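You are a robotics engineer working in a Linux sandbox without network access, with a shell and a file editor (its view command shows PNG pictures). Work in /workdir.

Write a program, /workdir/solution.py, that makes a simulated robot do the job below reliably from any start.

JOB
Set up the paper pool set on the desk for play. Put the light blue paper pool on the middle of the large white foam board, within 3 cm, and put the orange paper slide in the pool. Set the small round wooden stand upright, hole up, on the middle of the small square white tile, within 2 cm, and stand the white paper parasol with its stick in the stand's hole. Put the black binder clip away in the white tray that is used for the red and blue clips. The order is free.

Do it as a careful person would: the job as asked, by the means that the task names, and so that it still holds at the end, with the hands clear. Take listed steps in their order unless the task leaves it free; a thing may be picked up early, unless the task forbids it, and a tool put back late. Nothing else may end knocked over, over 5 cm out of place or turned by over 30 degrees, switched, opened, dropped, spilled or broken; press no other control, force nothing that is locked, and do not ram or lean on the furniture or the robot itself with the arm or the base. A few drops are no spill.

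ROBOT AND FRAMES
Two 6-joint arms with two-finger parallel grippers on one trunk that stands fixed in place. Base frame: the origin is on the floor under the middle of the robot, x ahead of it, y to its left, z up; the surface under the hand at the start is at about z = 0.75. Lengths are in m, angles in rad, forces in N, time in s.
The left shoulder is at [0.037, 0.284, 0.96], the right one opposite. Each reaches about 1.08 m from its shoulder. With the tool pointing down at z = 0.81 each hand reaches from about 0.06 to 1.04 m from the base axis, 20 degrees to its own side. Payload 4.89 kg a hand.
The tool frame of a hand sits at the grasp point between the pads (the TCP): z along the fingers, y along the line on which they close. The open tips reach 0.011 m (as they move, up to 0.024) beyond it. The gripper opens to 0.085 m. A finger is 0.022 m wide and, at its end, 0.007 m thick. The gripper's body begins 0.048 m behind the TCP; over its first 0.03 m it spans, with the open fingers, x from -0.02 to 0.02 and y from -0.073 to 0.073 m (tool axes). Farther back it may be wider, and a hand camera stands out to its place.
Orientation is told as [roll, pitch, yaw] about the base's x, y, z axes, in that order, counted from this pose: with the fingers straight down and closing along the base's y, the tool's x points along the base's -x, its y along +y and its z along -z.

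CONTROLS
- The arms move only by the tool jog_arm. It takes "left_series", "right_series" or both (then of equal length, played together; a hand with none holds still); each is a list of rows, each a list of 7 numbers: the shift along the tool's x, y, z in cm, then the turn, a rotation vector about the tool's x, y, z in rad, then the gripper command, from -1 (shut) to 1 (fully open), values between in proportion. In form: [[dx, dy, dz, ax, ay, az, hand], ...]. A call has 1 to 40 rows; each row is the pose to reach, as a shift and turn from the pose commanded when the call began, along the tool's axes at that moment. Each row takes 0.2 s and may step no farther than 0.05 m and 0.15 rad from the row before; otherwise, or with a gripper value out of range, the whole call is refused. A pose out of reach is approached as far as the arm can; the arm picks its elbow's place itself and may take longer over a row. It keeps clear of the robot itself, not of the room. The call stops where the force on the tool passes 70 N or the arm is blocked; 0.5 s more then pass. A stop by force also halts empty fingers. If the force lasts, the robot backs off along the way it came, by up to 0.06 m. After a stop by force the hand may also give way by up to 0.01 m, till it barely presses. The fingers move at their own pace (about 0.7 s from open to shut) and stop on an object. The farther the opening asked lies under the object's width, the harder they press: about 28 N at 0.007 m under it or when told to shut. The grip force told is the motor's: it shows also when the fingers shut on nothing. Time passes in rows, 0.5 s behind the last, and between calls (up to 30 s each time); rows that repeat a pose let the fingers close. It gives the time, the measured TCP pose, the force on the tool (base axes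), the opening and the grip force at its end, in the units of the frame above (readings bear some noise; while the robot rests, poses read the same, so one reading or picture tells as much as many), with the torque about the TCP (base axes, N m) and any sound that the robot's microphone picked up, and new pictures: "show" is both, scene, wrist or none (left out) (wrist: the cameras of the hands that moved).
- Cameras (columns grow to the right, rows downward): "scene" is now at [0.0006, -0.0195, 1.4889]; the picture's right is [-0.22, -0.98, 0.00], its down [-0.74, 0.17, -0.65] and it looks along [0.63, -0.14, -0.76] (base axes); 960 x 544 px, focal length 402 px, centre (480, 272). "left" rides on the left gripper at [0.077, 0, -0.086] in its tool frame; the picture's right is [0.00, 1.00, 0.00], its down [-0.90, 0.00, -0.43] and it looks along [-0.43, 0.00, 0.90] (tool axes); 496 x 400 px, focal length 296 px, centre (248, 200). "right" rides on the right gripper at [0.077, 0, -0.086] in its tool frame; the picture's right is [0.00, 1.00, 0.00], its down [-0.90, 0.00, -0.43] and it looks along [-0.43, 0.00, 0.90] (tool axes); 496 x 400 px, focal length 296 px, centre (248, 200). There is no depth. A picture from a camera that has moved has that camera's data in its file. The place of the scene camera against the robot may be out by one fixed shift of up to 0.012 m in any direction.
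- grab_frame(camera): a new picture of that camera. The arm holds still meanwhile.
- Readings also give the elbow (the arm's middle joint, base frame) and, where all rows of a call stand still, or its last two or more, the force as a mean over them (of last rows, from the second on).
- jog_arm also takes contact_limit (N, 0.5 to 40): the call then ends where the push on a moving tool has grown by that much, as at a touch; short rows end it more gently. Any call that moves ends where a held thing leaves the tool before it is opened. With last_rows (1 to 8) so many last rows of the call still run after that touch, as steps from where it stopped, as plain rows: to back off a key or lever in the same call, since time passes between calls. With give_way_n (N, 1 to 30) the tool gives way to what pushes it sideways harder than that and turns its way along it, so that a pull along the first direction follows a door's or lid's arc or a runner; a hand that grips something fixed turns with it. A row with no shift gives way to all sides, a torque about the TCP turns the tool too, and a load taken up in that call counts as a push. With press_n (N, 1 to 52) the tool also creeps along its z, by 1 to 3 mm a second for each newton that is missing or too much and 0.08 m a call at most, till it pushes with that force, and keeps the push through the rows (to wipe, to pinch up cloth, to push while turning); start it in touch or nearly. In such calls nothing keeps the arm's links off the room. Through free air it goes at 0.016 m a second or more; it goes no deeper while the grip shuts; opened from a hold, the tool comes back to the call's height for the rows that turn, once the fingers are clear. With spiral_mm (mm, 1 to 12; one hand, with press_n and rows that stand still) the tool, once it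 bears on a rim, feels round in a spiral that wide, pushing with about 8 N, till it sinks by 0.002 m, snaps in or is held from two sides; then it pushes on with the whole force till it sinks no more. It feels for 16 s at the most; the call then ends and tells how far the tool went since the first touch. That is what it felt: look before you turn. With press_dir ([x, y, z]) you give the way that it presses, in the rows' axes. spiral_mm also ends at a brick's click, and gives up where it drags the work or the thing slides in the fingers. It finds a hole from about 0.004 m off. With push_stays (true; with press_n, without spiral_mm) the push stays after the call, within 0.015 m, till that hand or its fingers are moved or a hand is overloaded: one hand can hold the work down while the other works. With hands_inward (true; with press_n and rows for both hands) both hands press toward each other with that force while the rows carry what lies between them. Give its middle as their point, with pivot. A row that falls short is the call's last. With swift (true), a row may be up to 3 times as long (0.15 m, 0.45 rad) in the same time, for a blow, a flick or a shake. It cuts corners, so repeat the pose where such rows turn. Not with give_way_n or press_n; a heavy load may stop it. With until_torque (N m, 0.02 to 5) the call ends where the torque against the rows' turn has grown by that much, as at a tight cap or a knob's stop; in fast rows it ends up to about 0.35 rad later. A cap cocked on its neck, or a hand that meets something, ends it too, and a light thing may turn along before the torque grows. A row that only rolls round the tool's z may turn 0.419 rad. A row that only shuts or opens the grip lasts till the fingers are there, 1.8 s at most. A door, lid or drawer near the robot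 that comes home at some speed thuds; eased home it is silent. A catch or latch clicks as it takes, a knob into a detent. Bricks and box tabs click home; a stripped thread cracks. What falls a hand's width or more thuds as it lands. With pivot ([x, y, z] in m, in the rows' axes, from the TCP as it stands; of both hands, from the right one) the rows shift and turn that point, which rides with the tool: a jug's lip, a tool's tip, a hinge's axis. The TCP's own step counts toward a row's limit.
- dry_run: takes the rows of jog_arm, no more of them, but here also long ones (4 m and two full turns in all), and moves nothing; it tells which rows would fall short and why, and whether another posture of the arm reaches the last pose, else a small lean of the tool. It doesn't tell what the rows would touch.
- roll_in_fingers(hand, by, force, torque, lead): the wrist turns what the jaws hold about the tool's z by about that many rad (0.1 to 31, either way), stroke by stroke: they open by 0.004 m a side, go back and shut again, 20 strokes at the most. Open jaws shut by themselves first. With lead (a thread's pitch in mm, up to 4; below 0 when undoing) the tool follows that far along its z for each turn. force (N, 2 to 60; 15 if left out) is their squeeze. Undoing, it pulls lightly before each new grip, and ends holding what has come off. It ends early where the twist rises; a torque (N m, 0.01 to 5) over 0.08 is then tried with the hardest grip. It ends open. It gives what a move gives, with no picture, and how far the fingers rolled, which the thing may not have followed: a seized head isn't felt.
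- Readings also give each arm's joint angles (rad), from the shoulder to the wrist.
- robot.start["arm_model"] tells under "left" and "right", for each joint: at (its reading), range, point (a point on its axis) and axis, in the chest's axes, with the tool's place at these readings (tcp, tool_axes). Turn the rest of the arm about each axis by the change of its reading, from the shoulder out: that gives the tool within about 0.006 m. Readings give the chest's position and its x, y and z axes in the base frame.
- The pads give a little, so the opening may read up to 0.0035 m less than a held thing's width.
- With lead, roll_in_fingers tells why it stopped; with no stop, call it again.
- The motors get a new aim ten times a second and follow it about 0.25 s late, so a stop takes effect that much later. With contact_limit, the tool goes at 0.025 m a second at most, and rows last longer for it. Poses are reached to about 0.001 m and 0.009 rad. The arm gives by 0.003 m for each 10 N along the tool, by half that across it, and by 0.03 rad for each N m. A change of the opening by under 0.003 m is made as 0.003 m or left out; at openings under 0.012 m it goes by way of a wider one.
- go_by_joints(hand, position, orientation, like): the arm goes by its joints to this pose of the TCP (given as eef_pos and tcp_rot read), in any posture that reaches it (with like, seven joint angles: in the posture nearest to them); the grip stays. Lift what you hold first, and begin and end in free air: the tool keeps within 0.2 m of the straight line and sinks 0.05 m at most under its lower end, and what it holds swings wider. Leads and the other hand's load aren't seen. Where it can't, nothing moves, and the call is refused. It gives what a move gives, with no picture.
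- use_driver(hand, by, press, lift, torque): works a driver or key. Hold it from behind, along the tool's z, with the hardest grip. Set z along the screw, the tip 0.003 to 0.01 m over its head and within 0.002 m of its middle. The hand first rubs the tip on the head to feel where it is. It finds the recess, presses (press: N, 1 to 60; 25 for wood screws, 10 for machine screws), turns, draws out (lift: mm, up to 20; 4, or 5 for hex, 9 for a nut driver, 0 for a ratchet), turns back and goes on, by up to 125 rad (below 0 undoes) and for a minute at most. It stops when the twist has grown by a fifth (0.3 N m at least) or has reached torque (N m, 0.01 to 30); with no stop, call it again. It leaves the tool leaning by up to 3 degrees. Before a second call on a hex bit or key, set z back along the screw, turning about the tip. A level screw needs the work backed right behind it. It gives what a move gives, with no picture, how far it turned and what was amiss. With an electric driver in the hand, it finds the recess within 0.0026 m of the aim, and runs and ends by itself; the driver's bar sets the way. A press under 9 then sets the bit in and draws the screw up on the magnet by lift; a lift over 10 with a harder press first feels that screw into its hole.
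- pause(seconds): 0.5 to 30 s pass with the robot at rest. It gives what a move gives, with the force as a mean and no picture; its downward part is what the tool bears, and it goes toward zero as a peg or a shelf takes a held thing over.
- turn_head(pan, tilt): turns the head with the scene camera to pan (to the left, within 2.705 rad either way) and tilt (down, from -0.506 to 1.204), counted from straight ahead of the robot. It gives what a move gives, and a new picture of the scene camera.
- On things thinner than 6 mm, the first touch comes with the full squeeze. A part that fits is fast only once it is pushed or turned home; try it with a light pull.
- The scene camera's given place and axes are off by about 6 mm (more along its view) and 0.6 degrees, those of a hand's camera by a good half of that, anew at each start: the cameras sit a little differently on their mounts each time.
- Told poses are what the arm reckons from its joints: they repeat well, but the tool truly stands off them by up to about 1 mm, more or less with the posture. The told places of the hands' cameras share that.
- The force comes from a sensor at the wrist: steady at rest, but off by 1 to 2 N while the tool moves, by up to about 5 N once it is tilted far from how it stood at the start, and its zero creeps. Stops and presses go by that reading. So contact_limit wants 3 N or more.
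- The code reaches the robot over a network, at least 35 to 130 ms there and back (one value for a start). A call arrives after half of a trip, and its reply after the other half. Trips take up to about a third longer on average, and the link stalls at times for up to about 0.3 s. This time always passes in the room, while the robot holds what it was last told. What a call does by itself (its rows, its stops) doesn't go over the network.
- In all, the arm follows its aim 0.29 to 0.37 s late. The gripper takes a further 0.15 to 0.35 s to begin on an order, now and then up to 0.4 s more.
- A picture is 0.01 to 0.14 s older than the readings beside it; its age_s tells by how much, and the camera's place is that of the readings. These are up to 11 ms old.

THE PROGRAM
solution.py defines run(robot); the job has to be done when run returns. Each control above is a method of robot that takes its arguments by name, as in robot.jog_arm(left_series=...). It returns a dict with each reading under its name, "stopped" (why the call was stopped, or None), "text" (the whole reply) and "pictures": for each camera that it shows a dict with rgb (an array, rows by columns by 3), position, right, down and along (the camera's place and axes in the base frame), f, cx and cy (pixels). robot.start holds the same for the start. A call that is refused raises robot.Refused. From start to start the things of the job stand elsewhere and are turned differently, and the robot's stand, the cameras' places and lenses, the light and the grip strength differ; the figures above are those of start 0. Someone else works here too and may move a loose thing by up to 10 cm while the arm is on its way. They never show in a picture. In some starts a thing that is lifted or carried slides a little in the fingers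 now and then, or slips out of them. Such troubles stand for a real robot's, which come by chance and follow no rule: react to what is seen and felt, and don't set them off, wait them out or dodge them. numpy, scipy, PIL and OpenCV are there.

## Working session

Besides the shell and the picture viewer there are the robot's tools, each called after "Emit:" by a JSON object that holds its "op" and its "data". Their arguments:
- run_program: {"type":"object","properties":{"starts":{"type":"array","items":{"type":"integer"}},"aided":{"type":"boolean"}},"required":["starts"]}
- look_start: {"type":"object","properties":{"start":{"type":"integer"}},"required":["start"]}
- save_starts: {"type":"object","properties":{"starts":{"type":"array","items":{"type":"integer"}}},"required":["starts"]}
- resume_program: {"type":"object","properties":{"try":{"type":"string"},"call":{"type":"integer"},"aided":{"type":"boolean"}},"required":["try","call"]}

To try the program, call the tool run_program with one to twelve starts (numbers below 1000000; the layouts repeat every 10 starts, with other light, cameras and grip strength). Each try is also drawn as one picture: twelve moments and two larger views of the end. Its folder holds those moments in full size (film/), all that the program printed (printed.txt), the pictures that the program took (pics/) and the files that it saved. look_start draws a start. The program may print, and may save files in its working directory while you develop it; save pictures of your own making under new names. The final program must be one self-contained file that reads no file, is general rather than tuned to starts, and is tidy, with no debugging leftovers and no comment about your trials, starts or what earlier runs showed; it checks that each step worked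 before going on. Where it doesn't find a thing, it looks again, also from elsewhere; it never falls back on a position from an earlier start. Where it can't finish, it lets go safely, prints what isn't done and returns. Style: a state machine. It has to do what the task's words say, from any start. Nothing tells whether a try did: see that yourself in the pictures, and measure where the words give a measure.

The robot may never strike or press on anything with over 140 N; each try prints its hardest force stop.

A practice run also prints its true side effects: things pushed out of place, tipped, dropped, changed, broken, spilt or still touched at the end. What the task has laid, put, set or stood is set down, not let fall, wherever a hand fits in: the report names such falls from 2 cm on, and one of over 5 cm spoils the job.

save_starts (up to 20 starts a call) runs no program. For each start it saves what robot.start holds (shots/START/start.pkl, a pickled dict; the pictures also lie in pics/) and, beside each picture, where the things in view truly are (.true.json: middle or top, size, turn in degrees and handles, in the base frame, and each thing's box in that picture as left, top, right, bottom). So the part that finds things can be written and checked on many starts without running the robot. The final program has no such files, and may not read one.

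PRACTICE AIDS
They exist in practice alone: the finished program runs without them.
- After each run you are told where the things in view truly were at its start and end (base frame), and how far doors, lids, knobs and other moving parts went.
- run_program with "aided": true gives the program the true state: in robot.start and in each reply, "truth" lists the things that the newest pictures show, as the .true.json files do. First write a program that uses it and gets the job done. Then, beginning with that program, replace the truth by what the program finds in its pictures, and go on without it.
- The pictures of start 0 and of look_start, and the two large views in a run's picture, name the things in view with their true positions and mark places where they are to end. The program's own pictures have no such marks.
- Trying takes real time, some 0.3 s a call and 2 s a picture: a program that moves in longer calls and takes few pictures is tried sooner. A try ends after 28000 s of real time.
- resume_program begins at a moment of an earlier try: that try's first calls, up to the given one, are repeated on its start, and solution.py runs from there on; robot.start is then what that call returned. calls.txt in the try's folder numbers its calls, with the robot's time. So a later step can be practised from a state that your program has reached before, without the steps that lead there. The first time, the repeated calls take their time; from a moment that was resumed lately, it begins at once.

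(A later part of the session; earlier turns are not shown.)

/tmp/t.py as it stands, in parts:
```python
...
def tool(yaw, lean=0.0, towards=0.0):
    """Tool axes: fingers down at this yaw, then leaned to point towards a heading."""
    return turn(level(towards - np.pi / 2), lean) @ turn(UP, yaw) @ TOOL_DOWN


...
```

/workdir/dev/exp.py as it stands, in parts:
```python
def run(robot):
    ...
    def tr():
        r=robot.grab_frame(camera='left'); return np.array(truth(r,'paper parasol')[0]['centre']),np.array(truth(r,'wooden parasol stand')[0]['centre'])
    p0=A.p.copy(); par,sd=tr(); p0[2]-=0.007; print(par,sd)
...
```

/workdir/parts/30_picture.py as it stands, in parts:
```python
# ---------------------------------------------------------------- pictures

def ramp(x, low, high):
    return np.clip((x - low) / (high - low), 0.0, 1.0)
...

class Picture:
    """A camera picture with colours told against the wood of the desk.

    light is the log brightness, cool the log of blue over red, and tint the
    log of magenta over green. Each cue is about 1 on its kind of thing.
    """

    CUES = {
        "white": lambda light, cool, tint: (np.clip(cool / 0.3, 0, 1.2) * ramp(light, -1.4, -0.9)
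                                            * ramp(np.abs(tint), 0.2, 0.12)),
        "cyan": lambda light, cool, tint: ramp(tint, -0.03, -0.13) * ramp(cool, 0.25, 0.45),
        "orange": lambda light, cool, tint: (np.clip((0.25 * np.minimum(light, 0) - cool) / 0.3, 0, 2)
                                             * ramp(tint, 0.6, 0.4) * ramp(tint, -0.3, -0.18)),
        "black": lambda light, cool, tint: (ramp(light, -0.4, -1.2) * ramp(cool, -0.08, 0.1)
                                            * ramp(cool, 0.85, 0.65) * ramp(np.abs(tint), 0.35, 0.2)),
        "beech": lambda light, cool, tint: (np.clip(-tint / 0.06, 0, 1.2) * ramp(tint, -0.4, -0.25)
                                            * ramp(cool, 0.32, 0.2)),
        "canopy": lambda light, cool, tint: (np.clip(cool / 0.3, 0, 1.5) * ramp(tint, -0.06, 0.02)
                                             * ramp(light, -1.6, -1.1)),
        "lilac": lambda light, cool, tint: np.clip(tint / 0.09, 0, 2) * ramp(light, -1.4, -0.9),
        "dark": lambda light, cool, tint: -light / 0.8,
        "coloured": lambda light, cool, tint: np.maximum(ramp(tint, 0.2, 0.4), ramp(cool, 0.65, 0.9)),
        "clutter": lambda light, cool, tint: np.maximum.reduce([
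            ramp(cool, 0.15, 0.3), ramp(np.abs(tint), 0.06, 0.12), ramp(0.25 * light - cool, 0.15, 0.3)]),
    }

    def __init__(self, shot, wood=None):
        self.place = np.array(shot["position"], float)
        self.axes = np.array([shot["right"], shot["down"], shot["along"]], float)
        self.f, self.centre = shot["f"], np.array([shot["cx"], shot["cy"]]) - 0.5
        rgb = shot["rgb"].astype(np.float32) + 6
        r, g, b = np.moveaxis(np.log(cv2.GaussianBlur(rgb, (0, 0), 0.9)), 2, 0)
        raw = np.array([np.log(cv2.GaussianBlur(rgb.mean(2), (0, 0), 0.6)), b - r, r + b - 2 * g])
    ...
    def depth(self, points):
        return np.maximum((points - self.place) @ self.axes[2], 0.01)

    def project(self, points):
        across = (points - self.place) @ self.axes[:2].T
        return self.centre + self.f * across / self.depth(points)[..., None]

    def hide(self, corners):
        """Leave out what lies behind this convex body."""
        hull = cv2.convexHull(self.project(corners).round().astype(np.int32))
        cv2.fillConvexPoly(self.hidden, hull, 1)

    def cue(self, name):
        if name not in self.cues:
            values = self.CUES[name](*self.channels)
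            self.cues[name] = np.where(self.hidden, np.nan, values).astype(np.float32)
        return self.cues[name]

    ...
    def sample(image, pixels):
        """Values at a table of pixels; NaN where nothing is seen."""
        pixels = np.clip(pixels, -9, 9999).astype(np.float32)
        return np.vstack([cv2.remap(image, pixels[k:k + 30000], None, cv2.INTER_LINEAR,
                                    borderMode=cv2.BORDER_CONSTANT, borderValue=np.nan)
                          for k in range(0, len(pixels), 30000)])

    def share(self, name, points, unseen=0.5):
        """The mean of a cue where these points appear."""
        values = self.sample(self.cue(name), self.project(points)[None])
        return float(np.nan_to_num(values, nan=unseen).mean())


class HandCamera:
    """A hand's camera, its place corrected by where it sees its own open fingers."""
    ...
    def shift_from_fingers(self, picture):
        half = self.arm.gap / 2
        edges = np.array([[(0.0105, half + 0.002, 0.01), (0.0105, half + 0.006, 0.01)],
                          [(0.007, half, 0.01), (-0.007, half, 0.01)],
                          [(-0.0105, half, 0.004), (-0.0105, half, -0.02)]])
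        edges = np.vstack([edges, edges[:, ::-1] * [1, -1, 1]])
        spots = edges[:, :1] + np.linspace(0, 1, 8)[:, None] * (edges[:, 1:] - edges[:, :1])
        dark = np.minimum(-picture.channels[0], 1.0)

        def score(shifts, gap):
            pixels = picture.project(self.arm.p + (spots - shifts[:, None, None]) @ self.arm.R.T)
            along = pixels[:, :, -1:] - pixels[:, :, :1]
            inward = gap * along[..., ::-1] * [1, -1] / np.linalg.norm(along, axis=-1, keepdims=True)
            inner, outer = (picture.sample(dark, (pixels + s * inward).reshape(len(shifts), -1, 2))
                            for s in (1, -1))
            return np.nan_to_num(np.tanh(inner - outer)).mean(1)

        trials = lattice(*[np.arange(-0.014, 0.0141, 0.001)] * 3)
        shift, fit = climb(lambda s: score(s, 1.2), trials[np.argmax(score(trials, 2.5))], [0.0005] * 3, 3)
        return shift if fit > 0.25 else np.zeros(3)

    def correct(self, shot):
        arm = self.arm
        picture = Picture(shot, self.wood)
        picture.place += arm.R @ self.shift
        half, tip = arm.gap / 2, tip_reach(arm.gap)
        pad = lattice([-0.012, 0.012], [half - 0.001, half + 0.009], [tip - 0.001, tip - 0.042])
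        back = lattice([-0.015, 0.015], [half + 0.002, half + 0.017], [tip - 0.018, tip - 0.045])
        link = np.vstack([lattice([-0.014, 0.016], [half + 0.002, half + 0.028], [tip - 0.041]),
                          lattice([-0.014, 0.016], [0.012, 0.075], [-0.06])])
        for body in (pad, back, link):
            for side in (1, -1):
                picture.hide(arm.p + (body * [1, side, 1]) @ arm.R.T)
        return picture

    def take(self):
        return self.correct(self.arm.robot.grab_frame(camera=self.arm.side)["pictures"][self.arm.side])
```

```bash
cd /workdir; mkdir -p old; cp -r parts old/parts_v0; sed -n '/PARASOL/,+8p' runs/004_start0/printed.txt | cut -c1-200 | head -3; grep -E "^(40|59|60|80|100|119|120)\.?" -A1 runs/004_start0/printed.txt | cut -c1-260
cat > parts/00_head.py <<'E'
"""Sets up the paper pool set: pool on the board, slide in the pool, clip in the
tray, stand on the tile and parasol in the stand.

Things are found by fitting their known outlines to the pictures of the hand
cameras. A state machine (Job) inspects, picks, carries and sets down each
thing, checks every result by a new look and repeats what is amiss.
"""

from collections import Counter, namedtuple
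from enum import Enum, auto

import cv2
import numpy as np
from scipy.spatial.distance import cdist
from scipy.spatial.transform import Rotation

DESK = 0.75
DESK_AREA = np.array([[0.33, -0.6], [1.06, 0.5]])
TRAVEL_HEIGHT = DESK + 0.155


class Trouble(Exception):
    """Something did not go as planned; the state machine decides what comes next."""


E
cat > parts/10_geometry.py <<'E'
# ---------------------------------------------------------------- geometry

X, Y, UP = np.eye(3)
TOOL_DOWN = np.diag([-1.0, 1.0, -1.0])


class Pose(namedtuple("Pose", "p R")):
    """A place and the axes that go with it."""

    def __matmul__(self, other):
        return Pose(self.points(other.p), self.R @ other.R)

    def points(self, local):
        return self.p + local @ self.R.T

    def local(self, points):
        return (points - self.p) @ self.R

    def shifted(self, by):
        return Pose(self.p + by, self.R)

    def backed(self, distance):
        return self.shifted(-distance * self.R[:, 2])


def unit(v):
    return np.asarray(v, float) / np.linalg.norm(v)


def level(heading):
    """The horizontal unit vector with this heading."""
    return np.array([np.cos(heading), np.sin(heading), 0.0])


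def heading_of(v):
    return float(np.arctan2(v[1], v[0]))


def turn(axis, angle):
    return Rotation.from_rotvec(unit(axis) * angle).as_matrix()


def apart(a, b):
    """The horizontal distance between two points."""
    return float(np.hypot(a[0] - b[0], a[1] - b[1]))


def ramp(x, low, high):
    return np.clip((x - low) / (high - low), 0.0, 1.0)


def lattice(*axes):
    return np.stack(np.meshgrid(*axes, indexing="ij"), -1).reshape(-1, len(axes))


def around(count):
    return np.arange(count) * 2 * np.pi / count


def rings(*circles, count=16):
    """Points on (radius, height) circles round the z axis."""
    spokes = np.array([level(heading) for heading in around(count)])
    return np.vstack([radius * spokes + z * UP for radius, z in circles])


def rectangle(length, width, z):
    return lattice([-length / 2, length / 2], [-width / 2, width / 2], [z])


def fence(length, width, *heights):
    """Points all along the sides of a rectangle, at each of the heights."""
    xs, ys = (np.linspace(-size / 2, size / 2, int(size / 0.007) + 2) for size in (length, width))
    return np.vstack([lattice(xs, ys[[0, -1]], heights), lattice(xs[[0, -1]], ys, heights)])


def mirrored(points):
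    return np.vstack([points, np.array(points) * [1, -1, 1]])


def clearance(points, posts):
    """The least gap between points and posts that rise from the desk."""
    above = np.maximum(points[:, 2:] - posts[:, 2], 0)
    return float(np.hypot(cdist(points[:, :2], posts[:, :2]), above).min(initial=1.0))


def headroom(points, posts):
    """How far points must rise to pass over the posts near them."""
    near = cdist(points[:, :2], posts[:, :2]) < 0.02
    return float((posts[:, 2] - points[:, 2:])[near].max(initial=DESK - points[:, 2].min()))


def climb(score, start, steps, rounds=3):
    """Maximise a score of many candidates at once on ever finer grids."""
    best, steps = np.array(start, float), np.array(steps, float)
    for _ in range(rounds):
        trials = best + lattice(*[[0, -s, s, -2 * s, 2 * s] if s else [0] for s in steps])
        scores = score(trials)
        best, steps = trials[np.argmax(scores)], steps / 2
    return best, float(scores.max())


E
cat > parts/20_arm.py <<'E'
# ---------------------------------------------------------------- arms

FULL_GAP = 0.085
CAMERA_MOUNT = np.array([0.077, 0.0, -0.086])


def tip_reach(gap):
    """How far the finger tips reach beyond the TCP at this opening."""
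    return 0.024 - 0.057 + np.sqrt(0.057 ** 2 - (gap / 2 - 0.005) ** 2)


def hand_body(gap):
    """Points on the fingers, the palm, the camera and the cable plug, in the tool frame."""
    profile = ((0, 0), (0.007, 0), (0.009, 0.016), (0.017, 0.021), (0.028, 0.041), (0.033, 0.07))
    finger = [(x, gap / 2 + out, tip_reach(gap) - back)
              for x in np.linspace(-0.011, 0.011, 5) for out, back in profile]
    return np.vstack([mirrored(finger),
                      rings((0.038, -0.085), (0.04, -0.12), (0.04, -0.16), (0.045, -0.2), count=12),
                      lattice([0.06, 0.095], [-0.02, 0.0, 0.02], [-0.075, -0.11]),
                      lattice([-0.052], [-0.015, 0.0, 0.015], [-0.1, -0.13])])


def viewpoint(target, heading, distance, lean, slant=0.26):
    """The tool pose from which the camera sees a target along a heading.

    The tool leans from the vertical, and the line of sight slants from the tool.
    """
    R = turn(UP, heading) @ turn(Y, -lean) @ TOOL_DOWN
    sight = np.array([-np.sin(slant), 0.0, np.cos(slant)])
    return Pose(target - R @ (distance * sight + CAMERA_MOUNT), R)


class Arm:
    """One arm: its readings, its reach and its moves in the base frame."""

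    def __init__(self, robot, side):
        self.robot, self.side = robot, side
        self.read(robot.start)
        self.jaws_aim = FULL_GAP
        model = robot.start["arm_model"][side]
        points = np.array(model["point"]) + robot.start["chest position"]
        tcp = np.array(model["tcp"]) + robot.start["chest position"]
        across = np.array(model["axis"][1])
        flat = points - np.outer(points @ across, across)
        self.shoulder = points[0]
        self.offset = (points[6] - points[0]) @ across
        self.span = np.linalg.norm(flat[3] - flat[1]) + np.linalg.norm(flat[4] - flat[3])
        self.wrist_link = apart(points[6], points[5])
        self.hand_length = points[5, 2] - tcp[2]
        self.twist_limit = model["range"][6][1] - 0.05
        self.rest = Pose(np.array([0.45, 0.52 * np.sign(self.shoulder[1]), DESK + 0.25]), TOOL_DOWN)
        self.camera = HandCamera(self)

    def read(self, reply):
        axes = Rotation.from_euler("xyz", reply[self.side + "_tcp_rot"]).as_matrix() @ TOOL_DOWN
        self.pose = Pose(np.array(reply[self.side + "_eef_pos"]), axes)
        self.gap = reply[self.side + "_finger_gap"]
        return reply

    def posture(self, pose):
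        """The arm plane's heading with the three wrist angles, and the two wrist points."""
        x, y, z = pose.R.T
        outer = pose.p - self.hand_length * z
        radius = max(apart(outer, self.shoulder), 0.15)
        heading = heading_of(outer - self.shoulder) - np.arcsin(self.offset / radius)
        across = level(heading + np.pi / 2)
        link = unit(np.cross(z, across))
        angles = np.array([heading, np.arctan2(link[2], link @ level(heading)),
                           np.arcsin(z @ across), np.arctan2(-y @ link, -x @ link)])
        return angles, outer, outer - self.wrist_link * link - self.offset * across

    @staticmethod
    def axes_of(angles):
        heading, pitch, swing, twist = angles
        return (Rotation.from_euler("ZYX", [heading, -pitch, swing]).as_matrix()
                @ turn(UP, twist) @ TOOL_DOWN)

    def twist(self, pose):
        return self.posture(pose)[0][3]

    def stretch(self, pose):
        return apart(self.posture(pose)[1], self.shoulder)

    def reaches(self, pose, spare=0.01):
        angles, outer, inner = self.posture(pose)
        return (0.3 < np.linalg.norm(inner - self.shoulder) < self.span - spare
                and abs(angles[2]) < 1.3 and abs(angles[3]) < self.twist_limit
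                and min(outer[2], inner[2]) > DESK + 0.115 and outer[0] > 0.22)

    def path(self, stops, step):
        """An eased path through poses on which the wrist stays within its range."""
        knots = np.array([np.r_[pose.p, self.posture(pose)[0]] for pose in stops])
        legs = np.diff(knots, axis=0)
        lengths = np.maximum(np.linalg.norm(legs[:, :3], axis=1), np.abs(legs[:, 3:]).sum(1) / 3.3)
        marks = np.r_[0, np.cumsum(lengths + 1e-9)]
        rows = np.arange(int(np.ceil(marks[-1] / step)) + 2)
        pace = np.minimum(1.0, (np.minimum(rows, rows[::-1]) + 1) / 2.5)
        walked = marks[-1] * np.cumsum(pace) / pace.sum()
        states = np.array([np.interp(walked, marks, column) for column in knots.T]).T
        return [Pose(state[:3], self.axes_of(state[3:])) for state in states]

    def play(self, poses, **options):
        """Send poses as rows; returns why the arm stopped early, or None."""
        grip = 2 * self.jaws_aim / FULL_GAP - 1
        while poses:
            rows = []
            for pose in poses[:40]:
                spin = Rotation.from_matrix(self.pose.R.T @ pose.R).as_rotvec()
                if rows and np.linalg.norm(spin) > 2.6:
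                    break
                rows.append([*(100 * self.pose.local(pose.p)).tolist(), *spin.tolist(), grip])
            poses = poses[len(rows):]
            reply = self.read(self.robot.jog_arm(**{self.side + "_series": rows}, **options))
            if reply["stopped"]:
                return reply["stopped"]
        return None

    def move(self, *stops, step=0.02):
        """Move through free air."""
        stopped = self.play(self.path([self.pose, *stops], step) + [stops[-1]])
        if stopped or np.linalg.norm(self.pose.p - stops[-1].p) > 0.015:
            raise Trouble(f"the {self.side} arm did not arrive: {stopped or 'out of reach'}")

    def travel(self, goal):
        """Take the empty hand to a pose, over all that stands on the desk."""
        high = [pose.shifted(max(0, TRAVEL_HEIGHT - pose.p[2]) * UP) for pose in (self.pose, goal)]
        if np.linalg.norm(goal.p - self.pose.p) > 0.01 or np.abs(goal.R - self.pose.R).max() > 0.05:
            self.move(*high, goal, step=0.04)

    def feel(self, goal, step=0.005):
        """Move slowly until the goal or a touch; returns the distance that was left."""
        rows = int(np.ceil(np.linalg.norm(goal.p - self.pose.p) / step)) + 1
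        line = np.linspace(self.pose.p, goal.p, rows + 1)[1:]
        self.play([Pose(p, goal.R) for p in line], contact_limit=3.5)
        return float(np.linalg.norm(goal.p - self.pose.p))

    def jaws(self, gap):
        self.jaws_aim = gap
        self.play([self.pose])
        self.play([self.pose])

    def park(self):
        self.jaws_aim = FULL_GAP
        self.travel(self.rest)


E
python - <<'E'
s=open('/workdir/parts/30_picture.py').read()
a=s.index('class Picture:')
s="# ---------------------------------------------------------------- pictures\n\n"+s[a:]
s=s.replace('''        "cyan": lambda''','''        "pale": lambda light, cool, tint: (np.clip(cool / 0.3, 0, 1.2) * ramp(light, -1.4, -0.9)
                                           * ramp(tint, 0.2, 0.12)),
        "cyan": lambda''')
s=s.replace('''        "clutter": lambda light, cool, tint: np.maximum.reduce([
            ramp(cool, 0.15, 0.3), ramp(np.abs(tint), 0.06, 0.12), ramp(0.25 * light - cool, 0.15, 0.3)]),
''','')
s=s.replace('''        cv2.fillConvexPoly(self.hidden, hull, 1)
''','''        cv2.fillConvexPoly(self.hidden, hull, 1)
        self.cues.clear()
''')
s=s.replace('''    def share(self, name, points, unseen=0.5):
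        """The mean of a cue where these points appear."""
        values = self.sample(self.cue(name), self.project(points)[None])
        return float(np.nan_to_num(values, nan=unseen).mean())
''','''    def values(self, name, points):
        """A cue where these points appear; NaN for those out of sight."""
        return self.sample(self.cue(name), self.project(points)[None])[0]
''')
s=s.replace("picture.project(self.arm.p + (spots - shifts[:, None, None]) @ self.arm.R.T)","picture.project(self.arm.pose.points(spots - shifts[:, None, None]))")
s=s.replace("[0.0005] * 3, 3)","[0.0005] * 3)")
s=s.replace("picture.place += arm.R @ self.shift","picture.place += arm.pose.R @ self.shift")
s=s.replace("picture.hide(arm.p + (body * [1, side, 1]) @ arm.R.T)","picture.hide(arm.pose.points(body * [1, side, 1]))")
open('/workdir/parts/30_picture.py','w').write(s)
E
```

```text
PARASOL
True (array([ 0.18127431,  0.0669767 ,  0.01971248, -2.85577913]), array([ 0.82855101, -0.1428963 ,  1.02603273]), array([ 0.75463766, -0.29268241,  1.01934474]))
  jog right 20 29.4 [0.82, -0.1718, 0.8724] [0.036, 0.033, -1.941] gap 0.0304 0.0 F [-0.2, -0.2, 0.5]  
40.0 False (array([-0.04841943,  1.13218222,  0.69725043, -2.84902841]), array([ 0.4556255 , -0.30500722,  0.88484332]), array([ 0.40675037, -0.43680259,  0.79437238]))
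59.99999999999999 False (array([-0.16276183,  0.79791541,  1.08569724, -2.42974   ]), array([ 0.52102752, -0.35990609,  0.88484332]), array([ 0.43046334, -0.48083545,  0.81330305]))
80.0 True (array([-0.19278844, -0.05296533,  1.23870019, -1.51477599]), array([ 0.60126184, -0.38912535,  0.88484332]), array([ 0.47764532, -0.50152978,  0.89013368]))
100.0 True (array([-0.16603986, -0.77021467,  1.10000867, -0.74304785]), array([ 0.68665101, -0.38914071,  0.88484332]), array([ 0.5937631 , -0.50944948,  0.95442367]))
119.99999999999999 True (array([-0.10528678, -1.04121973,  0.87045979, -0.42083314]), array([ 0.76689584, -0.35995034,  0.88484332]), array([ 0.70261078, -0.48790954,  0.97108521]))
  jog left 9 48.5 [0.634, -0.0437, 0.9374] [0.0, -0.452, -1.463] gap 0.0851 0.0 F [1.9, -1.0, -0.4]  
```

```bash
cd /workdir; rm parts/40_shapes.py
cat > parts/40_things.py <<'E'
# ---------------------------------------------------------------- things

Part = namedtuple("Part", "corners cue weight half")
"""A convex piece of a thing: its corners, its cue, its say in a match, its half thickness."""


class Thing:
    """A thing's look (parts, main one first) and its body (points on its surface).

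    grain is the step of a search for it, period the turn that leaves it looking
    the same, and top the height at which other things rest on or in it.
    """

    def __init__(self, name, parts, body, grain, period, top=None):
        self.name, self.parts, self.body = name, parts, body
        self.grain, self.period, self.top = grain, period, top
        self.radius = np.linalg.norm(body[:, :2], axis=1).max()
        self.half = np.abs(parts[0].corners[:, :2]).max(0)


class Find(namedtuple("Find", "thing place yaw score")):
    """Where a thing was seen, and how well it matched."""

    @property
    def pose(self):
        return Pose(self.place, turn(UP, self.yaw))

    @property
    def body(self):
        return self.pose.points(self.thing.body)

    def covers(self, points, margin=0.0):
        return bool((np.abs(self.pose.local(points)[..., :2]) < self.thing.half + margin).all())

    def inside(self, margin, z):
        """Points spread over the footprint, at a height above its bottom."""
        xs, ys = (np.arange(margin - half, half - margin, 0.003) for half in self.thing.half)
        return self.pose.points(lattice(xs, ys, [z]))


def posed(parts, pose):
    return [part._replace(corners=pose.points(part.corners)) for part in parts]


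STAND_HEIGHT, HOLE_DEPTH = 0.026, 0.022
STAND_TOP = Part(rings((0.015, STAND_HEIGHT), (0.015, STAND_HEIGHT - 0.004)), "beech", 0.5, 0.005)
HOLE = Part(rings((0.004, STAND_HEIGHT)), "dark", 0.45, 0.003)

CANOPY = Part(np.vstack([rings((0.036, 0.084)), 0.105 * UP]), "canopy", 0.45, 0.008)
FINIAL = Part(rings((0.0025, 0.105), (0.0025, 0.114), count=8), "lilac", 0.2, 0.002)
SLEEVE = Part(rings((0.0028, 0.0), (0.0028, 0.008), count=8), "lilac", 0.2, 0.002)
STICK = Part(rings((0.002, 0.01), (0.002, 0.05), count=8), "beech", 0.15, 0.0018)
LYING = Pose(np.array([-0.08, 0.0, 0.0025]), turn(Y, np.radians(66.7)))
"""The foot and the axes of the parasol as it lies on its rim."""

BOARD = Thing("foam board", [Part(rectangle(0.24, 0.17, 0.005), "pale", 1, 0.05)],
              fence(0.24, 0.17, 0.005), 0.012, np.pi, top=0.005)
TILE = Thing("tile", [Part(rectangle(0.07, 0.07, 0.006), "white", 1, 0.02)],
             fence(0.07, 0.07, 0.006), 0.006, np.pi / 2, top=0.006)
TRAY = Thing("tray", [Part(rectangle(0.168, 0.088, 0.022), "white", 1, 0.03)],
             np.vstack([fence(0.17, 0.09, 0.022), fence(0.156, 0.076, 0.02)]), 0.009, np.pi, top=0.004)
POOL = Thing("pool", [Part(rectangle(0.166, 0.139, 0.034), "cyan", 1, 0.04)],
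             fence(0.166, 0.139, 0.0, 0.034), 0.012, np.pi, top=0.001)
SLIDE = Thing("slide",
              [Part(mirrored([(-0.062, 0.019, 0.007), (-0.062, 0.0145, 0.0), (0.04, 0.018, 0.026),
                              (0.05, 0.0135, 0.021), (0.062, 0.014, 0.007), (0.055, 0.014, 0.0)]),
                    "orange", 1, 0.012)],
              fence(0.124, 0.036, 0.0, 0.024), 0.007, 2 * np.pi)
CLIP = Thing("black clip",
             [Part(mirrored([(-0.0095, 0.016, 0.001), (-0.0095, 0.016, 0.014), (0.0095, 0.016, 0.0075)]),
                   "black", 1, 0.007)],
             np.vstack([fence(0.019, 0.032, 0.0, 0.014), lattice([-0.018], [-0.008, 0, 0.008], [0, 0.022])]),
             0.004, 2 * np.pi)
STAND = Thing("stand", [Part(rings((0.021, 0.001), (0.015, STAND_HEIGHT)), "beech", 0.55, 0.012), HOLE],
              rings((0.021, 0.0), (0.015, STAND_HEIGHT), (0.005, STAND_HEIGHT)), 0.004, 0)
PARASOL = Thing("parasol", posed([CANOPY, FINIAL, SLEEVE, STICK], LYING),
                LYING.points(np.vstack([rings((0.037, 0.084), (0.02, 0.095), count=24),
                                        lattice([0], [0], np.linspace(0, 0.114, 16))])), 0.006, 2 * np.pi)
THINGS = (BOARD, TRAY, POOL, TILE, SLIDE, CLIP, STAND, PARASOL)


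# ---------------------------------------------------------------- fitting things to pictures

SIDES = np.array([level(heading)[:2] for heading in around(36)])
PROBES = (np.arange(36) + 0.5) / 36


def outline(pixels):
    """Evenly spread points and outward normals on the convex hull of each set of pixels."""
    corners = np.take_along_axis(pixels, (pixels @ SIDES.T).argmax(1)[..., None], 1)
    edges = np.roll(corners, -1, 1) - corners
    lengths = np.linalg.norm(edges, axis=2) + 1e-6
    ends = np.cumsum(lengths, 1)
    walked = PROBES * ends[:, -1:]
    index = (ends[:, None] < walked[..., None]).sum(2)
    rows = np.arange(len(pixels))[:, None]
    along = edges[rows, index] / lengths[rows, index, None]
    past = walked - (ends - lengths)[rows, index]
    return corners[rows, index] + past[..., None] * along, along[..., ::-1] * [1, -1]


def contrast(picture, part, poses, spread):
    """How a part at poses (x, y, z, yaw) stands out along its outline: -1 to 1, NaN if unseen."""
    spin = Rotation.from_rotvec(poses[:, 3:] * UP).as_matrix()
    points = poses[:, None, :3] + part.corners @ spin.transpose(0, 2, 1)
    edge, normal = outline(picture.project(points))
    scale = picture.f / picture.depth(points.mean(1))[:, None, None]
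    outward = np.maximum(spread * scale, 1.5)
    inward = np.minimum(outward, part.half * scale)
    cue = picture.cue(part.cue)
    inner, outer = picture.sample(cue, edge - inward * normal), picture.sample(cue, edge + outward * normal)
    return np.tanh(1.6 * (inner - outer))


def match(picture, parts, poses, spread, needed=0.7):
    """How well parts match at poses, up to 1; less than the needed share in view scores less."""
    total = np.zeros(len(poses))
    for part in parts:
        values = contrast(picture, part, poses, spread)
        seen = np.maximum((~np.isnan(values)).sum(1), needed * len(PROBES))
        total += part.weight * np.nansum(values, 1) / seen
    return total / sum(part.weight for part in parts)


def judge(picture, thing, pose, needed):
    """The match of a thing at one pose, lessened where a stretch of its outline is missing."""
    spread = min(0.6 * thing.grain, 0.005)
    score = match(picture, thing.parts, pose[None], spread, needed)[0]
    values = np.nan_to_num(contrast(picture, thing.parts[0], pose[None], spread)[0], nan=score)
    weakest = np.mean([np.roll(values, k) for k in range(7)], axis=0).min()
    return 0.7 * score + 0.3 * min(weakest, score)


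def refine(picture, thing, place, yaw, reach, swing, needed=0.7):
    """The best fit of a thing within a reach and a swing of a pose."""
    grain = min(thing.grain / 2, 0.004)
    tick = min(grain / thing.radius, 0.1) if thing.period else 0.0
    shifts = np.arange(-reach, reach + 1e-6, max(grain, reach / 4))
    turns = np.arange(-swing, swing, 1.3 * tick) if tick else [0.0]
    poses = np.r_[place, yaw] + lattice(shifts, shifts, [0.0], turns)
    scores = match(picture, thing.parts, poses, 1.4 * max(grain, reach / 4), needed)
    starts = [poses[np.argmax(scores)]]
    if swing > np.pi / 2:
        opposite = np.cos(poses[:, 3] - starts[0][3]) < 0
        starts.append(poses[np.argmax(np.where(opposite, scores, -1))])

    def score(trials):
        return sum(match(picture, thing.parts, trials, spread, needed) for spread in (0.0012, 1.2 * grain))

    fits = [climb(score, start, [grain / 2, grain / 2, 0, tick / 2]) for start in starts]
    pose, _ = max(fits, key=lambda fit: fit[1])
    return Find(thing, pose[:3], pose[3], judge(picture, thing, pose, needed))


def search(picture, thing, area, z):
    """The best few fits of a thing within an area, at the height of a surface."""
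    main = thing.parts[0]
    spots = lattice(*[np.arange(low, high, thing.grain) for low, high in area.T], [z])
    middle = main.corners.mean(0)
    core = rings((1.2 * main.half, middle[2]), count=8)
    cover = np.nan_to_num(picture.sample(picture.cue(main.cue), picture.project(spots[:, None] + core)))
    cover = np.minimum(cover, 1).mean(1)
    size = np.linalg.norm(main.corners[:, :2], axis=1).max()
    yaws = np.arange(0, thing.period, 1.6 * thing.grain / size) if thing.period else np.zeros(1)
    order = np.argsort(-cover)[:20000 // len(yaws)]
    spots = spots[order[cover[order] > 0.3]]
    if not len(spots):
        return []
    poses = np.c_[np.repeat(spots, len(yaws), 0), np.tile(yaws, len(spots))]
    scores = np.hstack([match(picture, [main], poses[k:k + 4000], thing.grain)
                        for k in range(0, len(poses), 4000)])
    finds = []
    while len(finds) < 3 and scores.max() > max(0.25, *[0.7 * find.score for find in finds], 0):
        best = poses[np.argmax(scores)]
        swing = np.pi if thing.period > np.pi else 0.2
        finds.append(refine(picture, thing, best[:3], best[3], thing.grain, swing))
        scores[np.linalg.norm(poses[:, :2] - best[:2], axis=1) < max(0.03, 0.6 * size)] = 0
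    return finds


def sight(picture, parts, origin, reach):
    """How far parts appear shifted across the line of sight: the two axes, the shift, the match."""
    ray = unit(origin + parts[0].corners.mean(0) - picture.place)
    side = unit(np.cross(ray, UP))
    axes = np.array([side, np.cross(side, ray)])

    def score(shifts, spread=0.001):
        return match(picture, parts, np.c_[origin + shifts @ axes, np.zeros(len(shifts))], spread)

    trials = lattice(*[np.arange(-reach, reach, 0.001)] * 2)
    shift, fit = climb(score, trials[np.argmax(score(trials, 0.002))], [0.0005] * 2)
    return axes, shift, fit


E
cat > parts/50_desk.py <<'E'
# ---------------------------------------------------------------- the desk

LIKELY, SURE = 0.4, 0.5


class Desk:
    """What is known about the things on the desk."""

    def __init__(self):
        self.finds = {}
        self.fixtures = {}

    def floor(self, thing, place):
        """The height of the surface on which a thing would rest there."""
        if thing in (BOARD, TILE, TRAY):
            return DESK
        return max([DESK] + [find.place[2] + base.top for base, find in self.finds.items()
                             if base.top and base is not thing and find.covers(place)])

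    def posts(self, without=None):
        """Points on all that a hand has to keep clear of."""
        bodies = [find.body for thing, find in self.finds.items() if thing is not without]
        return np.vstack([np.empty((0, 3)), *bodies, *self.fixtures.values()])

    @staticmethod
    def coloured(picture, points):
        return points[picture.values("coloured", points) > 0.5]

    def plausible(self, picture, find):
        """The tray holds coloured clips, the black clip is none, the tile is no part of a larger thing."""
        if find.thing is TRAY:
            return len(self.coloured(picture, find.inside(0.008, 0.012))) > 15
        if find.thing is CLIP:
            middle = find.inside(0.003, 0.01)
            return len(self.coloured(picture, middle)) < 0.3 * len(middle)
        if find.thing is TILE:
            around_it = find.pose.points(fence(0.09, 0.09, TILE.top))
            return (picture.values("white", around_it) > 0.7).mean() < 0.3
        return True

    def spot(self, picture, thing, near=None, reach=0.14):
        """The best fit of a thing in a picture, near a place or anywhere; None if there is none."""
        area = DESK_AREA if near is None else near[:2] + [[-reach], [reach]]
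        z = DESK if near is None else self.floor(thing, near)
        finds = []
        for find in search(picture, thing, area, z):
            rise = self.floor(thing, find.place) - z
            if abs(rise) > 0.001:
                find = refine(picture, thing, find.place + rise * UP, find.yaw, 0.006, 0.1)
            if find.score > LIKELY and self.plausible(picture, find):
                finds.append(find)
        return max(finds, key=lambda find: find.score, default=None)

    def note(self, picture, find):
        self.finds[find.thing] = find
        if find.thing is TRAY:
            clips = self.coloured(picture, find.inside(0.006, 0.012))
            self.fixtures[TRAY] = clips + 0.012 * UP

    def free_spots(self, thing):
        """Bare places for a thing, from the middle of the desk outward."""
        spots = lattice(np.arange(0.5, 0.8, 0.04), np.arange(-0.28, 0.29, 0.04), [DESK])
        posts = self.posts(without=thing)
        free = [spot for spot in spots if self.floor(thing, spot) == DESK
                and clearance(spot[None], posts) > thing.radius + 0.02]
        return sorted(free, key=lambda spot: apart(spot, spots.mean(0)))


E
cat > parts/60_steps.py <<'E'
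# ---------------------------------------------------------------- the steps of the job

Grip = namedtuple("Grip", "pose effort")
"""A tool pose in a thing's own frame, and how much less it is liked than the best."""


def pinches(point, closing, down, width, leans, effort=0.0):
    """Grips with the finger tips at a point, leaning in the plane of the pads."""
    for lean in leans:
        z = turn(closing, lean) @ down
        tips = point - 0.011 * abs(np.sin(lean)) * down
        for y in (closing, -closing):
            axes = np.column_stack([np.cross(y, z), y, z])
            yield Grip(Pose(tips - tip_reach(width) * z, axes), effort + 2 * abs(lean))


class Step:
    """Putting one thing on or into its base."""

    words = thing = base = None
    opening = None      # of the jaws before and after the grip
    held = None         # the least and the most that the jaws are open while they hold the thing
    tolerance = None
    press = 0.001       # how far the hand may go on below where the thing should land

    def grips(self):
        raise NotImplementedError

    def goals(self, desk):
        """The poses in which the thing may end: on the middle of the base and in line with it."""
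        base = desk.finds[self.base]
        return [Pose(base.place + self.base.top * UP, turn(UP, base.yaw + yaw)) for yaw in around(2)]

    def in_place(self, find, base):
        return apart(find.place, base.place) < self.tolerance

    def is_done(self, desk, picture):
        base = desk.finds[self.base]
        find = desk.spot(picture, self.thing, base.place, self.base.radius)
        if not find or find.score < SURE:
            return False
        desk.note(picture, find)
        return self.in_place(find, base)


class PoolStep(Step):
    words, thing, base = "put the pool on the middle of the board", POOL, BOARD
    opening, held, tolerance = 0.03, (0.0005, 0.008), 0.02

    def grips(self):
        """By the middle of a wall, rather a long one."""
        for outward, distance, effort in ((Y, 0.067, 0), (-Y, 0.067, 0), (X, 0.081, 1), (-X, 0.081, 1)):
            down = -unit(UP + 0.05 * outward)
            yield from pinches(distance * outward + 0.015 * UP, np.cross(down, np.cross(outward, UP)),
                               down, 0.0, (0, 0.2, -0.2, 0.4, -0.4), effort)


class SlideStep(Step):
    words, thing, base = "put the slide in the pool", SLIDE, POOL
    opening, held, press = 0.02, (0.0005, 0.008), -0.001

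    def grips(self):
        """By one of the side rails, which flare outward from the sloping bed."""
        bed = turn(Y, np.radians(-10.3))
        for side in (1, -1):
            rail = bed @ turn(X, -side * np.radians(28))
            root = np.array([0.009, side * 0.0132, 0.0134])
            yield from pinches(root + 0.001 * rail[:, 2], rail[:, 1], -rail[:, 2], 0.0, (0, 0.2, -0.2))

    def in_place(self, find, base):
        return base.covers(find.body, 0.002)


class ClipStep(Step):
    words, thing, base = "put the black clip in the tray", CLIP, TRAY
    opening, held = 0.044, (0.01, 0.038)

    def grips(self):
        """By its two ends."""
        return pinches(0.003 * UP, Y, -UP, 0.032, (0, 0.25, -0.25, 0.5, -0.5))

    def goals(self, desk):
        """The roomiest places between the clips that are there."""
        tray, posts = desk.finds[TRAY], desk.posts(without=CLIP)
        needs = np.vstack([CLIP.body, fence(0.022, self.opening + 0.014, 0.003)])
        goals = []
        for yaw in around(4):
            poses = [tray.pose @ Pose(x * X + TRAY.top * UP, turn(UP, yaw))
                     for x in np.arange(-0.06, 0.061, 0.003)]
            goals.append(max(poses, key=lambda pose: clearance(pose.points(needs), posts)))
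        return goals

    def in_place(self, find, base):
        return base.covers(find.place, -0.01)


class StandStep(Step):
    words, thing, base = "set the stand upright on the middle of the tile", STAND, TILE
    opening, held, tolerance = 0.052, (0.024, 0.034), 0.012

    def grips(self):
        """By its upper flange, from any side."""
        for heading in around(16)[:8]:
            yield from pinches(0.011 * UP, level(heading), -UP, 0.03, (0, 0.3, -0.3))

    def goals(self, desk):
        return [Pose(desk.finds[TILE].place + TILE.top * UP, turn(UP, yaw)) for yaw in around(8)]


class ParasolStep(Step):
    words, thing, base = "stand the parasol in the stand's hole", PARASOL, STAND
    opening, held = 0.03, (0.0015, 0.007)

    def grips(self):
        """By the stick, short of the canopy, with the finger tips just past it."""
        point = LYING.points(0.038 * UP)
        for lean in (0.07, 0.14, 0.21):
            down = turn(Y, -lean) @ -UP
            yield from pinches(point + 0.006 * down, Y, down, 0.0, (0,), 5 * lean)

    def goals(self, desk):
        """Upright with its foot on the mouth of the hole, held from any side."""
        mouth = desk.finds[STAND].place + STAND_HEIGHT * UP
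        upright = Pose(-LYING.p @ LYING.R, LYING.R.T)
        return [Pose(mouth, turn(UP, yaw)) @ upright for yaw in around(36)]

    def is_done(self, desk, picture):
        bottom = desk.finds[STAND].place + (STAND_HEIGHT - HOLE_DEPTH) * UP
        _, shift, fit = sight(picture, [CANOPY, FINIAL], bottom, 0.022)
        desk.fixtures.pop(PARASOL, None)
        if fit < LIKELY:
            return False
        desk.finds.pop(PARASOL, None)
        desk.fixtures[PARASOL] = bottom + rings((0.05, 0.09), (0.03, 0.1), (0.012, 0.115), count=24)
        return True


STEPS = (PoolStep(), SlideStep(), ClipStep(), StandStep(), ParasolStep())


# ---------------------------------------------------------------- planning

HOVER = 0.065

Plan = namedtuple("Plan", "arm grip goal cost")


def crowding(points, posts):
    """A cost that grows as points come close to the posts."""
    return 4 * ramp(clearance(points, posts), 0.014, 0.002) ** 2


def best_plan(step, start, goals, posts, arms, busy):
    """The best arm, grip and goal for moving a step's thing from a pose; None if none will do."""
    hand = hand_body(step.opening)
    bulk = hand[hand[:, 2] < -0.03]

    def strain(arm, pose):
        """The cost of having the tool there; infinite where it cannot be."""
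        if (not all(arm.reaches(near) for near in (pose, pose.shifted(HOVER * UP)))
                or pose.points(bulk)[:, 2].min() < DESK + 0.012):
            return np.inf
        return 3 * max(0.0, arm.stretch(pose) - 0.75) + 0.5 * arm.stretch(pose)

    best = Plan(None, None, None, np.inf)
    for grip in sorted(step.grips(), key=lambda grip: grip.effort):
        for arm in arms:
            pick = start @ grip.pose
            cost = grip.effort + strain(arm, pick) + 0.15 * abs(arm.twist(pick)) + 0.4 * (arm is not busy)
            if cost < best.cost:
                cost += crowding(pick.points(hand), posts)
            for goal in goals if cost < best.cost else ():
                put = goal @ grip.pose
                total = cost + strain(arm, put) + 0.2 * abs(arm.twist(put) - arm.twist(pick))
                if total < best.cost:
                    total += crowding(put.points(hand), posts)
                    if step.thing is CLIP:
                        total += crowding(goal.points(CLIP.body), posts)
                if total < best.cost:
                    best = Plan(arm, grip.pose, goal, total)
    return best if best.arm else None


def carry_stops(arm, points, goal, posts):
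    """The lowest way to take the hand with its load (points) from here to above a goal pose."""
    start, routes = arm.pose, []
    across = level(heading_of(goal.p - start.p) + np.pi / 2)
    poses = arm.path([start, goal], 0.01)
    middle = poses[len(poses) // 2]
    for bend in (0.0, 0.07, -0.07, 0.14, -0.14):
        stops = [start, middle.shifted(bend * across), goal]
        if bend == 0 or (arm.reaches(stops[1]) and 0.45 < stops[1].p[0] < 0.85):
            lift = max(headroom(pose.points(points), posts) for pose in arm.path(stops, 0.02))
            lift = max(lift + 0.009, 0.02)
            routes.append((lift + 0.08 * abs(bend), [stop.shifted(lift * UP) for stop in stops]))
    return min(routes, key=lambda route: route[0])[1]


E
cat > parts/70_job.py <<'E'
# ---------------------------------------------------------------- the state machine

class State(Enum):
    SURVEY = auto()
    NEXT_STEP = auto()
    INSPECT = auto()
    PICK = auto()
    CARRY = auto()
    SET_DOWN = auto()
    INSERT = auto()
    RELEASE = auto()
    RECOVER = auto()
    FINISH = auto()
    END = auto()


class Job:
    """Each state is a method of the same name that returns the next state."""

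    OVERVIEW = [(0.52, -0.25), (0.8, -0.22), (0.8, 0.15), (0.52, 0.15)]
    MORE_VIEWS = [(0.66, -0.05), (0.45, -0.05), (0.9, -0.03), (0.66, -0.42),
                  (0.45, -0.45), (0.88, -0.35), (0.66, 0.33), (0.88, 0.28)]
    MAX_TRIES = 7

    def __init__(self, robot):
        self.robot = robot
        self.arms = [Arm(robot, "left"), Arm(robot, "right")]
        self.arm = None             # the arm that is out over the desk
        self.desk = Desk()
        self.queue = []             # the steps still to inspect in this round
        self.changed = True         # whether a thing was handled in this round
        self.done = set()
        self.tries = Counter()
        self.step = None
        self.plan = None            # set while the fingers are at a thing
        self.origin = None          # the tool pose at which the held thing was taken
        self.relay = False          # whether the held thing only goes to a better place for picking

    def run(self):
        state = State.SURVEY
        while state is not State.END:
            try:
                state = getattr(self, state.name.lower())()
            except (Trouble, self.robot.Refused) as trouble:
                print(f"{state.name}: {trouble}")
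                state = {State.RECOVER: State.FINISH, State.FINISH: State.END}.get(state, State.RECOVER)
        for step in STEPS:
            print("done:" if step in self.done else "NOT done:", step.words)

    # ------------------------------------------------------------ looking

    def other(self, arm):
        return self.arms[arm is self.arms[0]]

    def use(self, arm):
        """Make room for an arm by parking the other one."""
        if arm is not self.arm:
            self.other(arm).park()
            self.arm = arm
        return arm

    def look_at(self, place, distance, lean=0.0):
        """A picture of a place, by the arm that is out if it reaches it well."""
        views = []
        for arm in self.arms:
            heading = heading_of(place - arm.shoulder) - 0.2
            for more in (0.0, 0.15, 0.3, 0.45, 0.6):
                pose = viewpoint(place, heading, distance + 0.1 * max(0, more - 0.2), lean + more)
                if arm.reaches(pose, spare=0.05):
                    views.append((more + 0.3 * arm.stretch(pose) + 0.25 * (arm is not self.arm), arm, pose))
        if not views:
            raise Trouble("a place is out of the cameras' reach")
        _, arm, pose = min(views, key=lambda view: view[0])
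        self.use(arm).jaws_aim = FULL_GAP
        arm.travel(pose)
        return arm.camera.take()

    def overview(self, spot):
        return self.look_at(np.array([*spot, DESK]), 0.36)

    def guesses(self, thing):
        """Places where a thing may be: the last known one, then what a search of the desk shows."""
        spots = self.OVERVIEW + self.MORE_VIEWS
        if thing in self.desk.finds:
            last = self.desk.finds[thing].place
            spots = sorted(spots, key=lambda spot: apart(spot, last))
            yield last
        for spot in spots:
            find = self.desk.spot(self.overview(spot), thing)
            if find:
                yield find.place

    def locate(self, thing, lean=0.0):
        """Find a thing and have it in the middle of a close picture, which is returned."""
        distance = max(0.25 + 0.07 * lean, 2.4 * thing.radius)
        for place in self.guesses(thing):
            for _ in range(3):
                picture = self.look_at(place, distance, lean)
                find = self.desk.spot(picture, thing, place)
                if not find:
                    break
                if apart(find.place, place) < 0.04 and find.score > SURE:
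                    self.desk.note(picture, find)
                    return picture
                place = find.place
        self.desk.finds.pop(thing, None)
        raise Trouble(f"the {thing.name} was not found")

    def still_there(self, thing, needed):
        """Fit a thing anew from where the hand is; it must be where it was."""
        was = self.desk.finds[thing]
        find = refine(self.arm.camera.take(), thing, was.place, was.yaw, 0.006, 0.12, needed)
        if find.score < 0.25:
            raise Trouble(f"the {thing.name} is no longer where it was seen")
        return find

    def base_is_there(self, load):
        """Whether the base still shows where it was seen, as far as the load lets it be seen."""
        base = self.desk.finds[self.step.base]
        picture = self.arm.camera.take()
        picture.hide(load)
        values = picture.values("pale", base.inside(0.008, base.thing.top))
        return (values < 0.3).sum() < 0.4 * (~np.isnan(values)).sum() + 20

    def holds(self):
        low, high = self.step.held
        return low < self.arm.gap < high

    # ------------------------------------------------------------ states

    def survey(self):
        """Get a first idea of where everything is."""
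        for spot in self.OVERVIEW:
            picture = self.overview(spot)
            for thing in THINGS:
                find, known = self.desk.spot(picture, thing), self.desk.finds.get(thing)
                if find and (not known or find.score > known.score):
                    self.desk.note(picture, find)
        return State.NEXT_STEP

    def next_step(self):
        """Go round all the steps until a whole round finds nothing to do."""
        if not self.queue:
            if not self.changed:
                return State.FINISH
            self.queue, self.changed = list(STEPS), False
        self.step = self.queue[0]
        if self.tries[self.step] > self.MAX_TRIES:
            self.queue.pop(0)
            return State.NEXT_STEP
        return State.INSPECT

    def inspect(self):
        """Look at the step's base, and see whether its thing is in place."""
        step = self.step
        self.done.discard(step)
        self.tries[step] += 1
        picture = self.locate(step.base, lean=0.45 if step.base in (TILE, STAND) else 0.0)
        if step.is_done(self.desk, picture):
            self.done.add(step)
            self.tries[step] -= 1
        elif self.tries[step] <= self.MAX_TRIES and not (step.thing is STAND and PARASOL in self.desk.fixtures):
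            return State.PICK
        self.queue.pop(0)
        return State.NEXT_STEP

    def choose_plan(self):
        """Straight to the goal if an arm can do that, else by way of a free spot on the desk."""
        step = self.step
        start, goals = self.desk.finds[step.thing].pose, step.goals(self.desk)
        posts = self.desk.posts(without=step.thing)

        def plan_for(origin, ends):
            return best_plan(step, origin, ends, posts, self.arms, self.arm)

        plan = plan_for(start, goals)
        self.relay = plan is None
        for spot in self.desk.free_spots(step.thing)[:4] if self.relay else ():
            halts = [Pose(spot, turn(UP, yaw)) for yaw in around(8)]
            plan = plan or plan_for(start, [halt for halt in halts if plan_for(halt, goals)])
        if not plan:
            raise Trouble(f"no arm can move the {step.thing.name} from where it is")
        return plan

    def pick(self):
        """Go down to the thing in stages, with a look at each, and grip it."""
        thing = self.step.thing
        self.locate(thing)
        plan = self.choose_plan()
        arm = self.use(plan.arm)
        arm.jaws_aim = self.step.opening
        arm.travel((self.desk.finds[thing].pose @ plan.grip).backed(HOVER))
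        self.desk.finds[thing] = self.still_there(thing, 0.5)
        grasp = self.desk.finds[thing].pose @ plan.grip
        self.plan, self.changed = plan, True
        for pose in (grasp.backed(0.03), grasp):
            if arm.feel(pose) > 0.004:
                raise Trouble(f"the fingers met something on the way to the {thing.name}")
            self.still_there(thing, 0.15)
        arm.jaws(0.0)
        if not self.holds():
            raise Trouble(f"the jaws did not take the {thing.name}")
        self.origin = arm.pose
        return State.CARRY

    def load(self):
        """The held thing's body in the tool frame."""
        return self.plan.grip.local(self.step.thing.body)

    def carry_to(self, pose):
        points = np.vstack([hand_body(self.arm.gap), self.load()])
        posts = self.desk.posts(without=self.step.thing)
        stops = carry_stops(self.arm, points, pose, posts)
        self.arm.move(stops[0], step=0.015)
        self.arm.move(*stops[1:], step=0.025)
        if not self.holds():
            raise Trouble(f"the {self.step.thing.name} has left the fingers")

    def carry(self):
        self.carry_to(self.plan.goal @ self.plan.grip)
        if self.relay:
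            return State.SET_DOWN
        if self.step.thing is PARASOL:
            return State.INSERT
        if not self.base_is_there(self.arm.pose.points(self.load())):
            raise Trouble(f"the {self.step.base.name} is no longer where it was seen")
        return State.SET_DOWN

    def set_down(self):
        if self.arm.feel((self.plan.goal @ self.plan.grip).shifted(-self.step.press * UP)) > 0.014:
            raise Trouble(f"the {self.step.thing.name} met something above its place")
        return State.RELEASE

    def insert(self):
        Insertion(self.arm, self.other(self.arm), self.plan.grip, self.desk.finds[STAND].place).run()
        return State.RELEASE

    def release(self):
        """Open the jaws and draw them back along the fingers, though never downward."""
        arm, thing = self.arm, self.step.thing
        if thing in self.desk.finds:
            place = arm.pose.points(self.plan.grip.local(np.zeros(3)))
            place[2] = self.desk.floor(thing, place)
            yaw = heading_of(arm.pose.R @ self.plan.grip.R[0])
            self.desk.finds[thing] = Find(thing, place, yaw, 0.0)
        self.plan = self.origin = None
        arm.jaws(max(self.step.opening, arm.jaws_aim, arm.gap + 0.008 * (arm.jaws_aim == 0)))
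        back = -arm.pose.R[:, 2]
        arm.move(arm.pose.shifted(0.075 * unit(back * [1, 1, 0]) if back[2] < 0.5 else 0.04 * back))
        self.other(arm).park()
        return State.NEXT_STEP

    def recover(self):
        """Put back what is still held, clear the hands and take the step up again."""
        if self.step is None:
            return State.NEXT_STEP
        if self.step.thing is PARASOL and self.queue[:1] == [self.step]:
            self.queue.insert(0, STEPS[STEPS.index(self.step) - 1])
        if not self.plan:
            return State.NEXT_STEP
        self.other(self.arm).park()
        if self.origin and self.holds():
            try:
                self.carry_to(self.origin)
                self.arm.feel(self.origin)
            except Trouble as trouble:
                print(f"RECOVER: {trouble}")
        return State.RELEASE

    def finish(self):
        """Let go safely of anything still held, and take both hands away."""
        if self.plan:
            if self.holds():
                self.arm.feel(self.arm.pose.shifted((DESK - self.arm.pose.p[2]) * UP))
            self.release()
        for arm in self.arms:
            arm.park()
        return State.END


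def run(robot):
    Job(robot).run()
E
cat > parts/65_insert.py <<'E'
# ---------------------------------------------------------------- the parasol into its hole

class Insertion:
    """One arm holds the parasol over the hole; the other's camera guides it from two sides."""

    def __init__(self, holder, watcher, grip, stand):
        self.holder, self.watcher, self.stand = holder, watcher, stand
        self.parasol = Pose(grip.local(LYING.p), grip.R.T @ LYING.R)    # its foot, in the tool frame
        self.mouth = stand + STAND_HEIGHT * UP
        self.headings = self.choose_headings()
        self.heading = None

    def view(self, heading):
        return viewpoint(self.mouth + 0.015 * UP, heading, 0.215, 0.62, slant=0.38)

    def choose_headings(self):
        """Two lines of sight about square to each other and well away from the holding hand."""
        direct = heading_of(self.mouth - self.watcher.shoulder)
        held_from = heading_of(self.holder.pose.R[:, 2])
        usable = [heading for heading in direct + np.linspace(-1.2, 1.2, 25)
                  if self.watcher.reaches(self.view(heading)) and np.cos(heading - held_from) < 0.15]
        pairs = [(a, b) for a in usable for b in usable if b - a > 0.6]
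        if not pairs:
            raise Trouble("the other camera cannot get a view of the hole")
        return list(min(pairs, key=lambda pair: abs(pair[1] - pair[0] - 1.4) + abs(np.mean(pair) - direct) / 2))

    def look_from(self, heading):
        if self.heading is None:
            self.watcher.travel(self.view(heading).backed(0.04))
            self.watcher.move(self.view(heading))
        elif heading != self.heading:
            self.watcher.move(*[self.view(h) for h in np.linspace(self.heading, heading, 6)], step=0.04)
        self.heading = heading
        return self.watcher.camera.take()

    def stand_shift(self, picture):
        axes, shift, fit = sight(picture, [STAND_TOP, HOLE], self.stand, 0.009)
        if fit < 0.25:
            raise Trouble("the stand is no longer where it was seen")
        return shift @ axes

    def offset(self, pictures, parts, reach):
        """How far parts of the parasol are from where they are believed to be, told against the stand."""
        parasol = self.holder.pose @ self.parasol
        parts = posed(parts, Pose(np.zeros(3), parasol.R))
        rows, shifts = [], []
        for picture, bias in pictures:
            axes, shift, fit = sight(picture, parts, parasol.p + bias, reach)
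            if fit < 0.2:
                raise Trouble("the parasol is not seen in the fingers")
            rows.append(axes * [[1.0], [0.3]])
            shifts.append(shift * [1.0, 0.3])
        return np.linalg.lstsq(np.vstack(rows), np.hstack(shifts), rcond=None)[0]

    def measure(self):
        """Find how the parasol sits in the fingers; returns how far its foot was out."""
        self.headings.sort(key=lambda heading: heading != self.heading)
        pictures = [self.look_from(heading) for heading in self.headings]
        pictures = [(picture, self.stand_shift(picture)) for picture in pictures]
        believed = self.holder.pose @ self.parasol
        foot = self.offset(pictures, [SLEEVE, STICK._replace(corners=rings((0.002, 0.009), (0.002, 0.022)))], 0.014)
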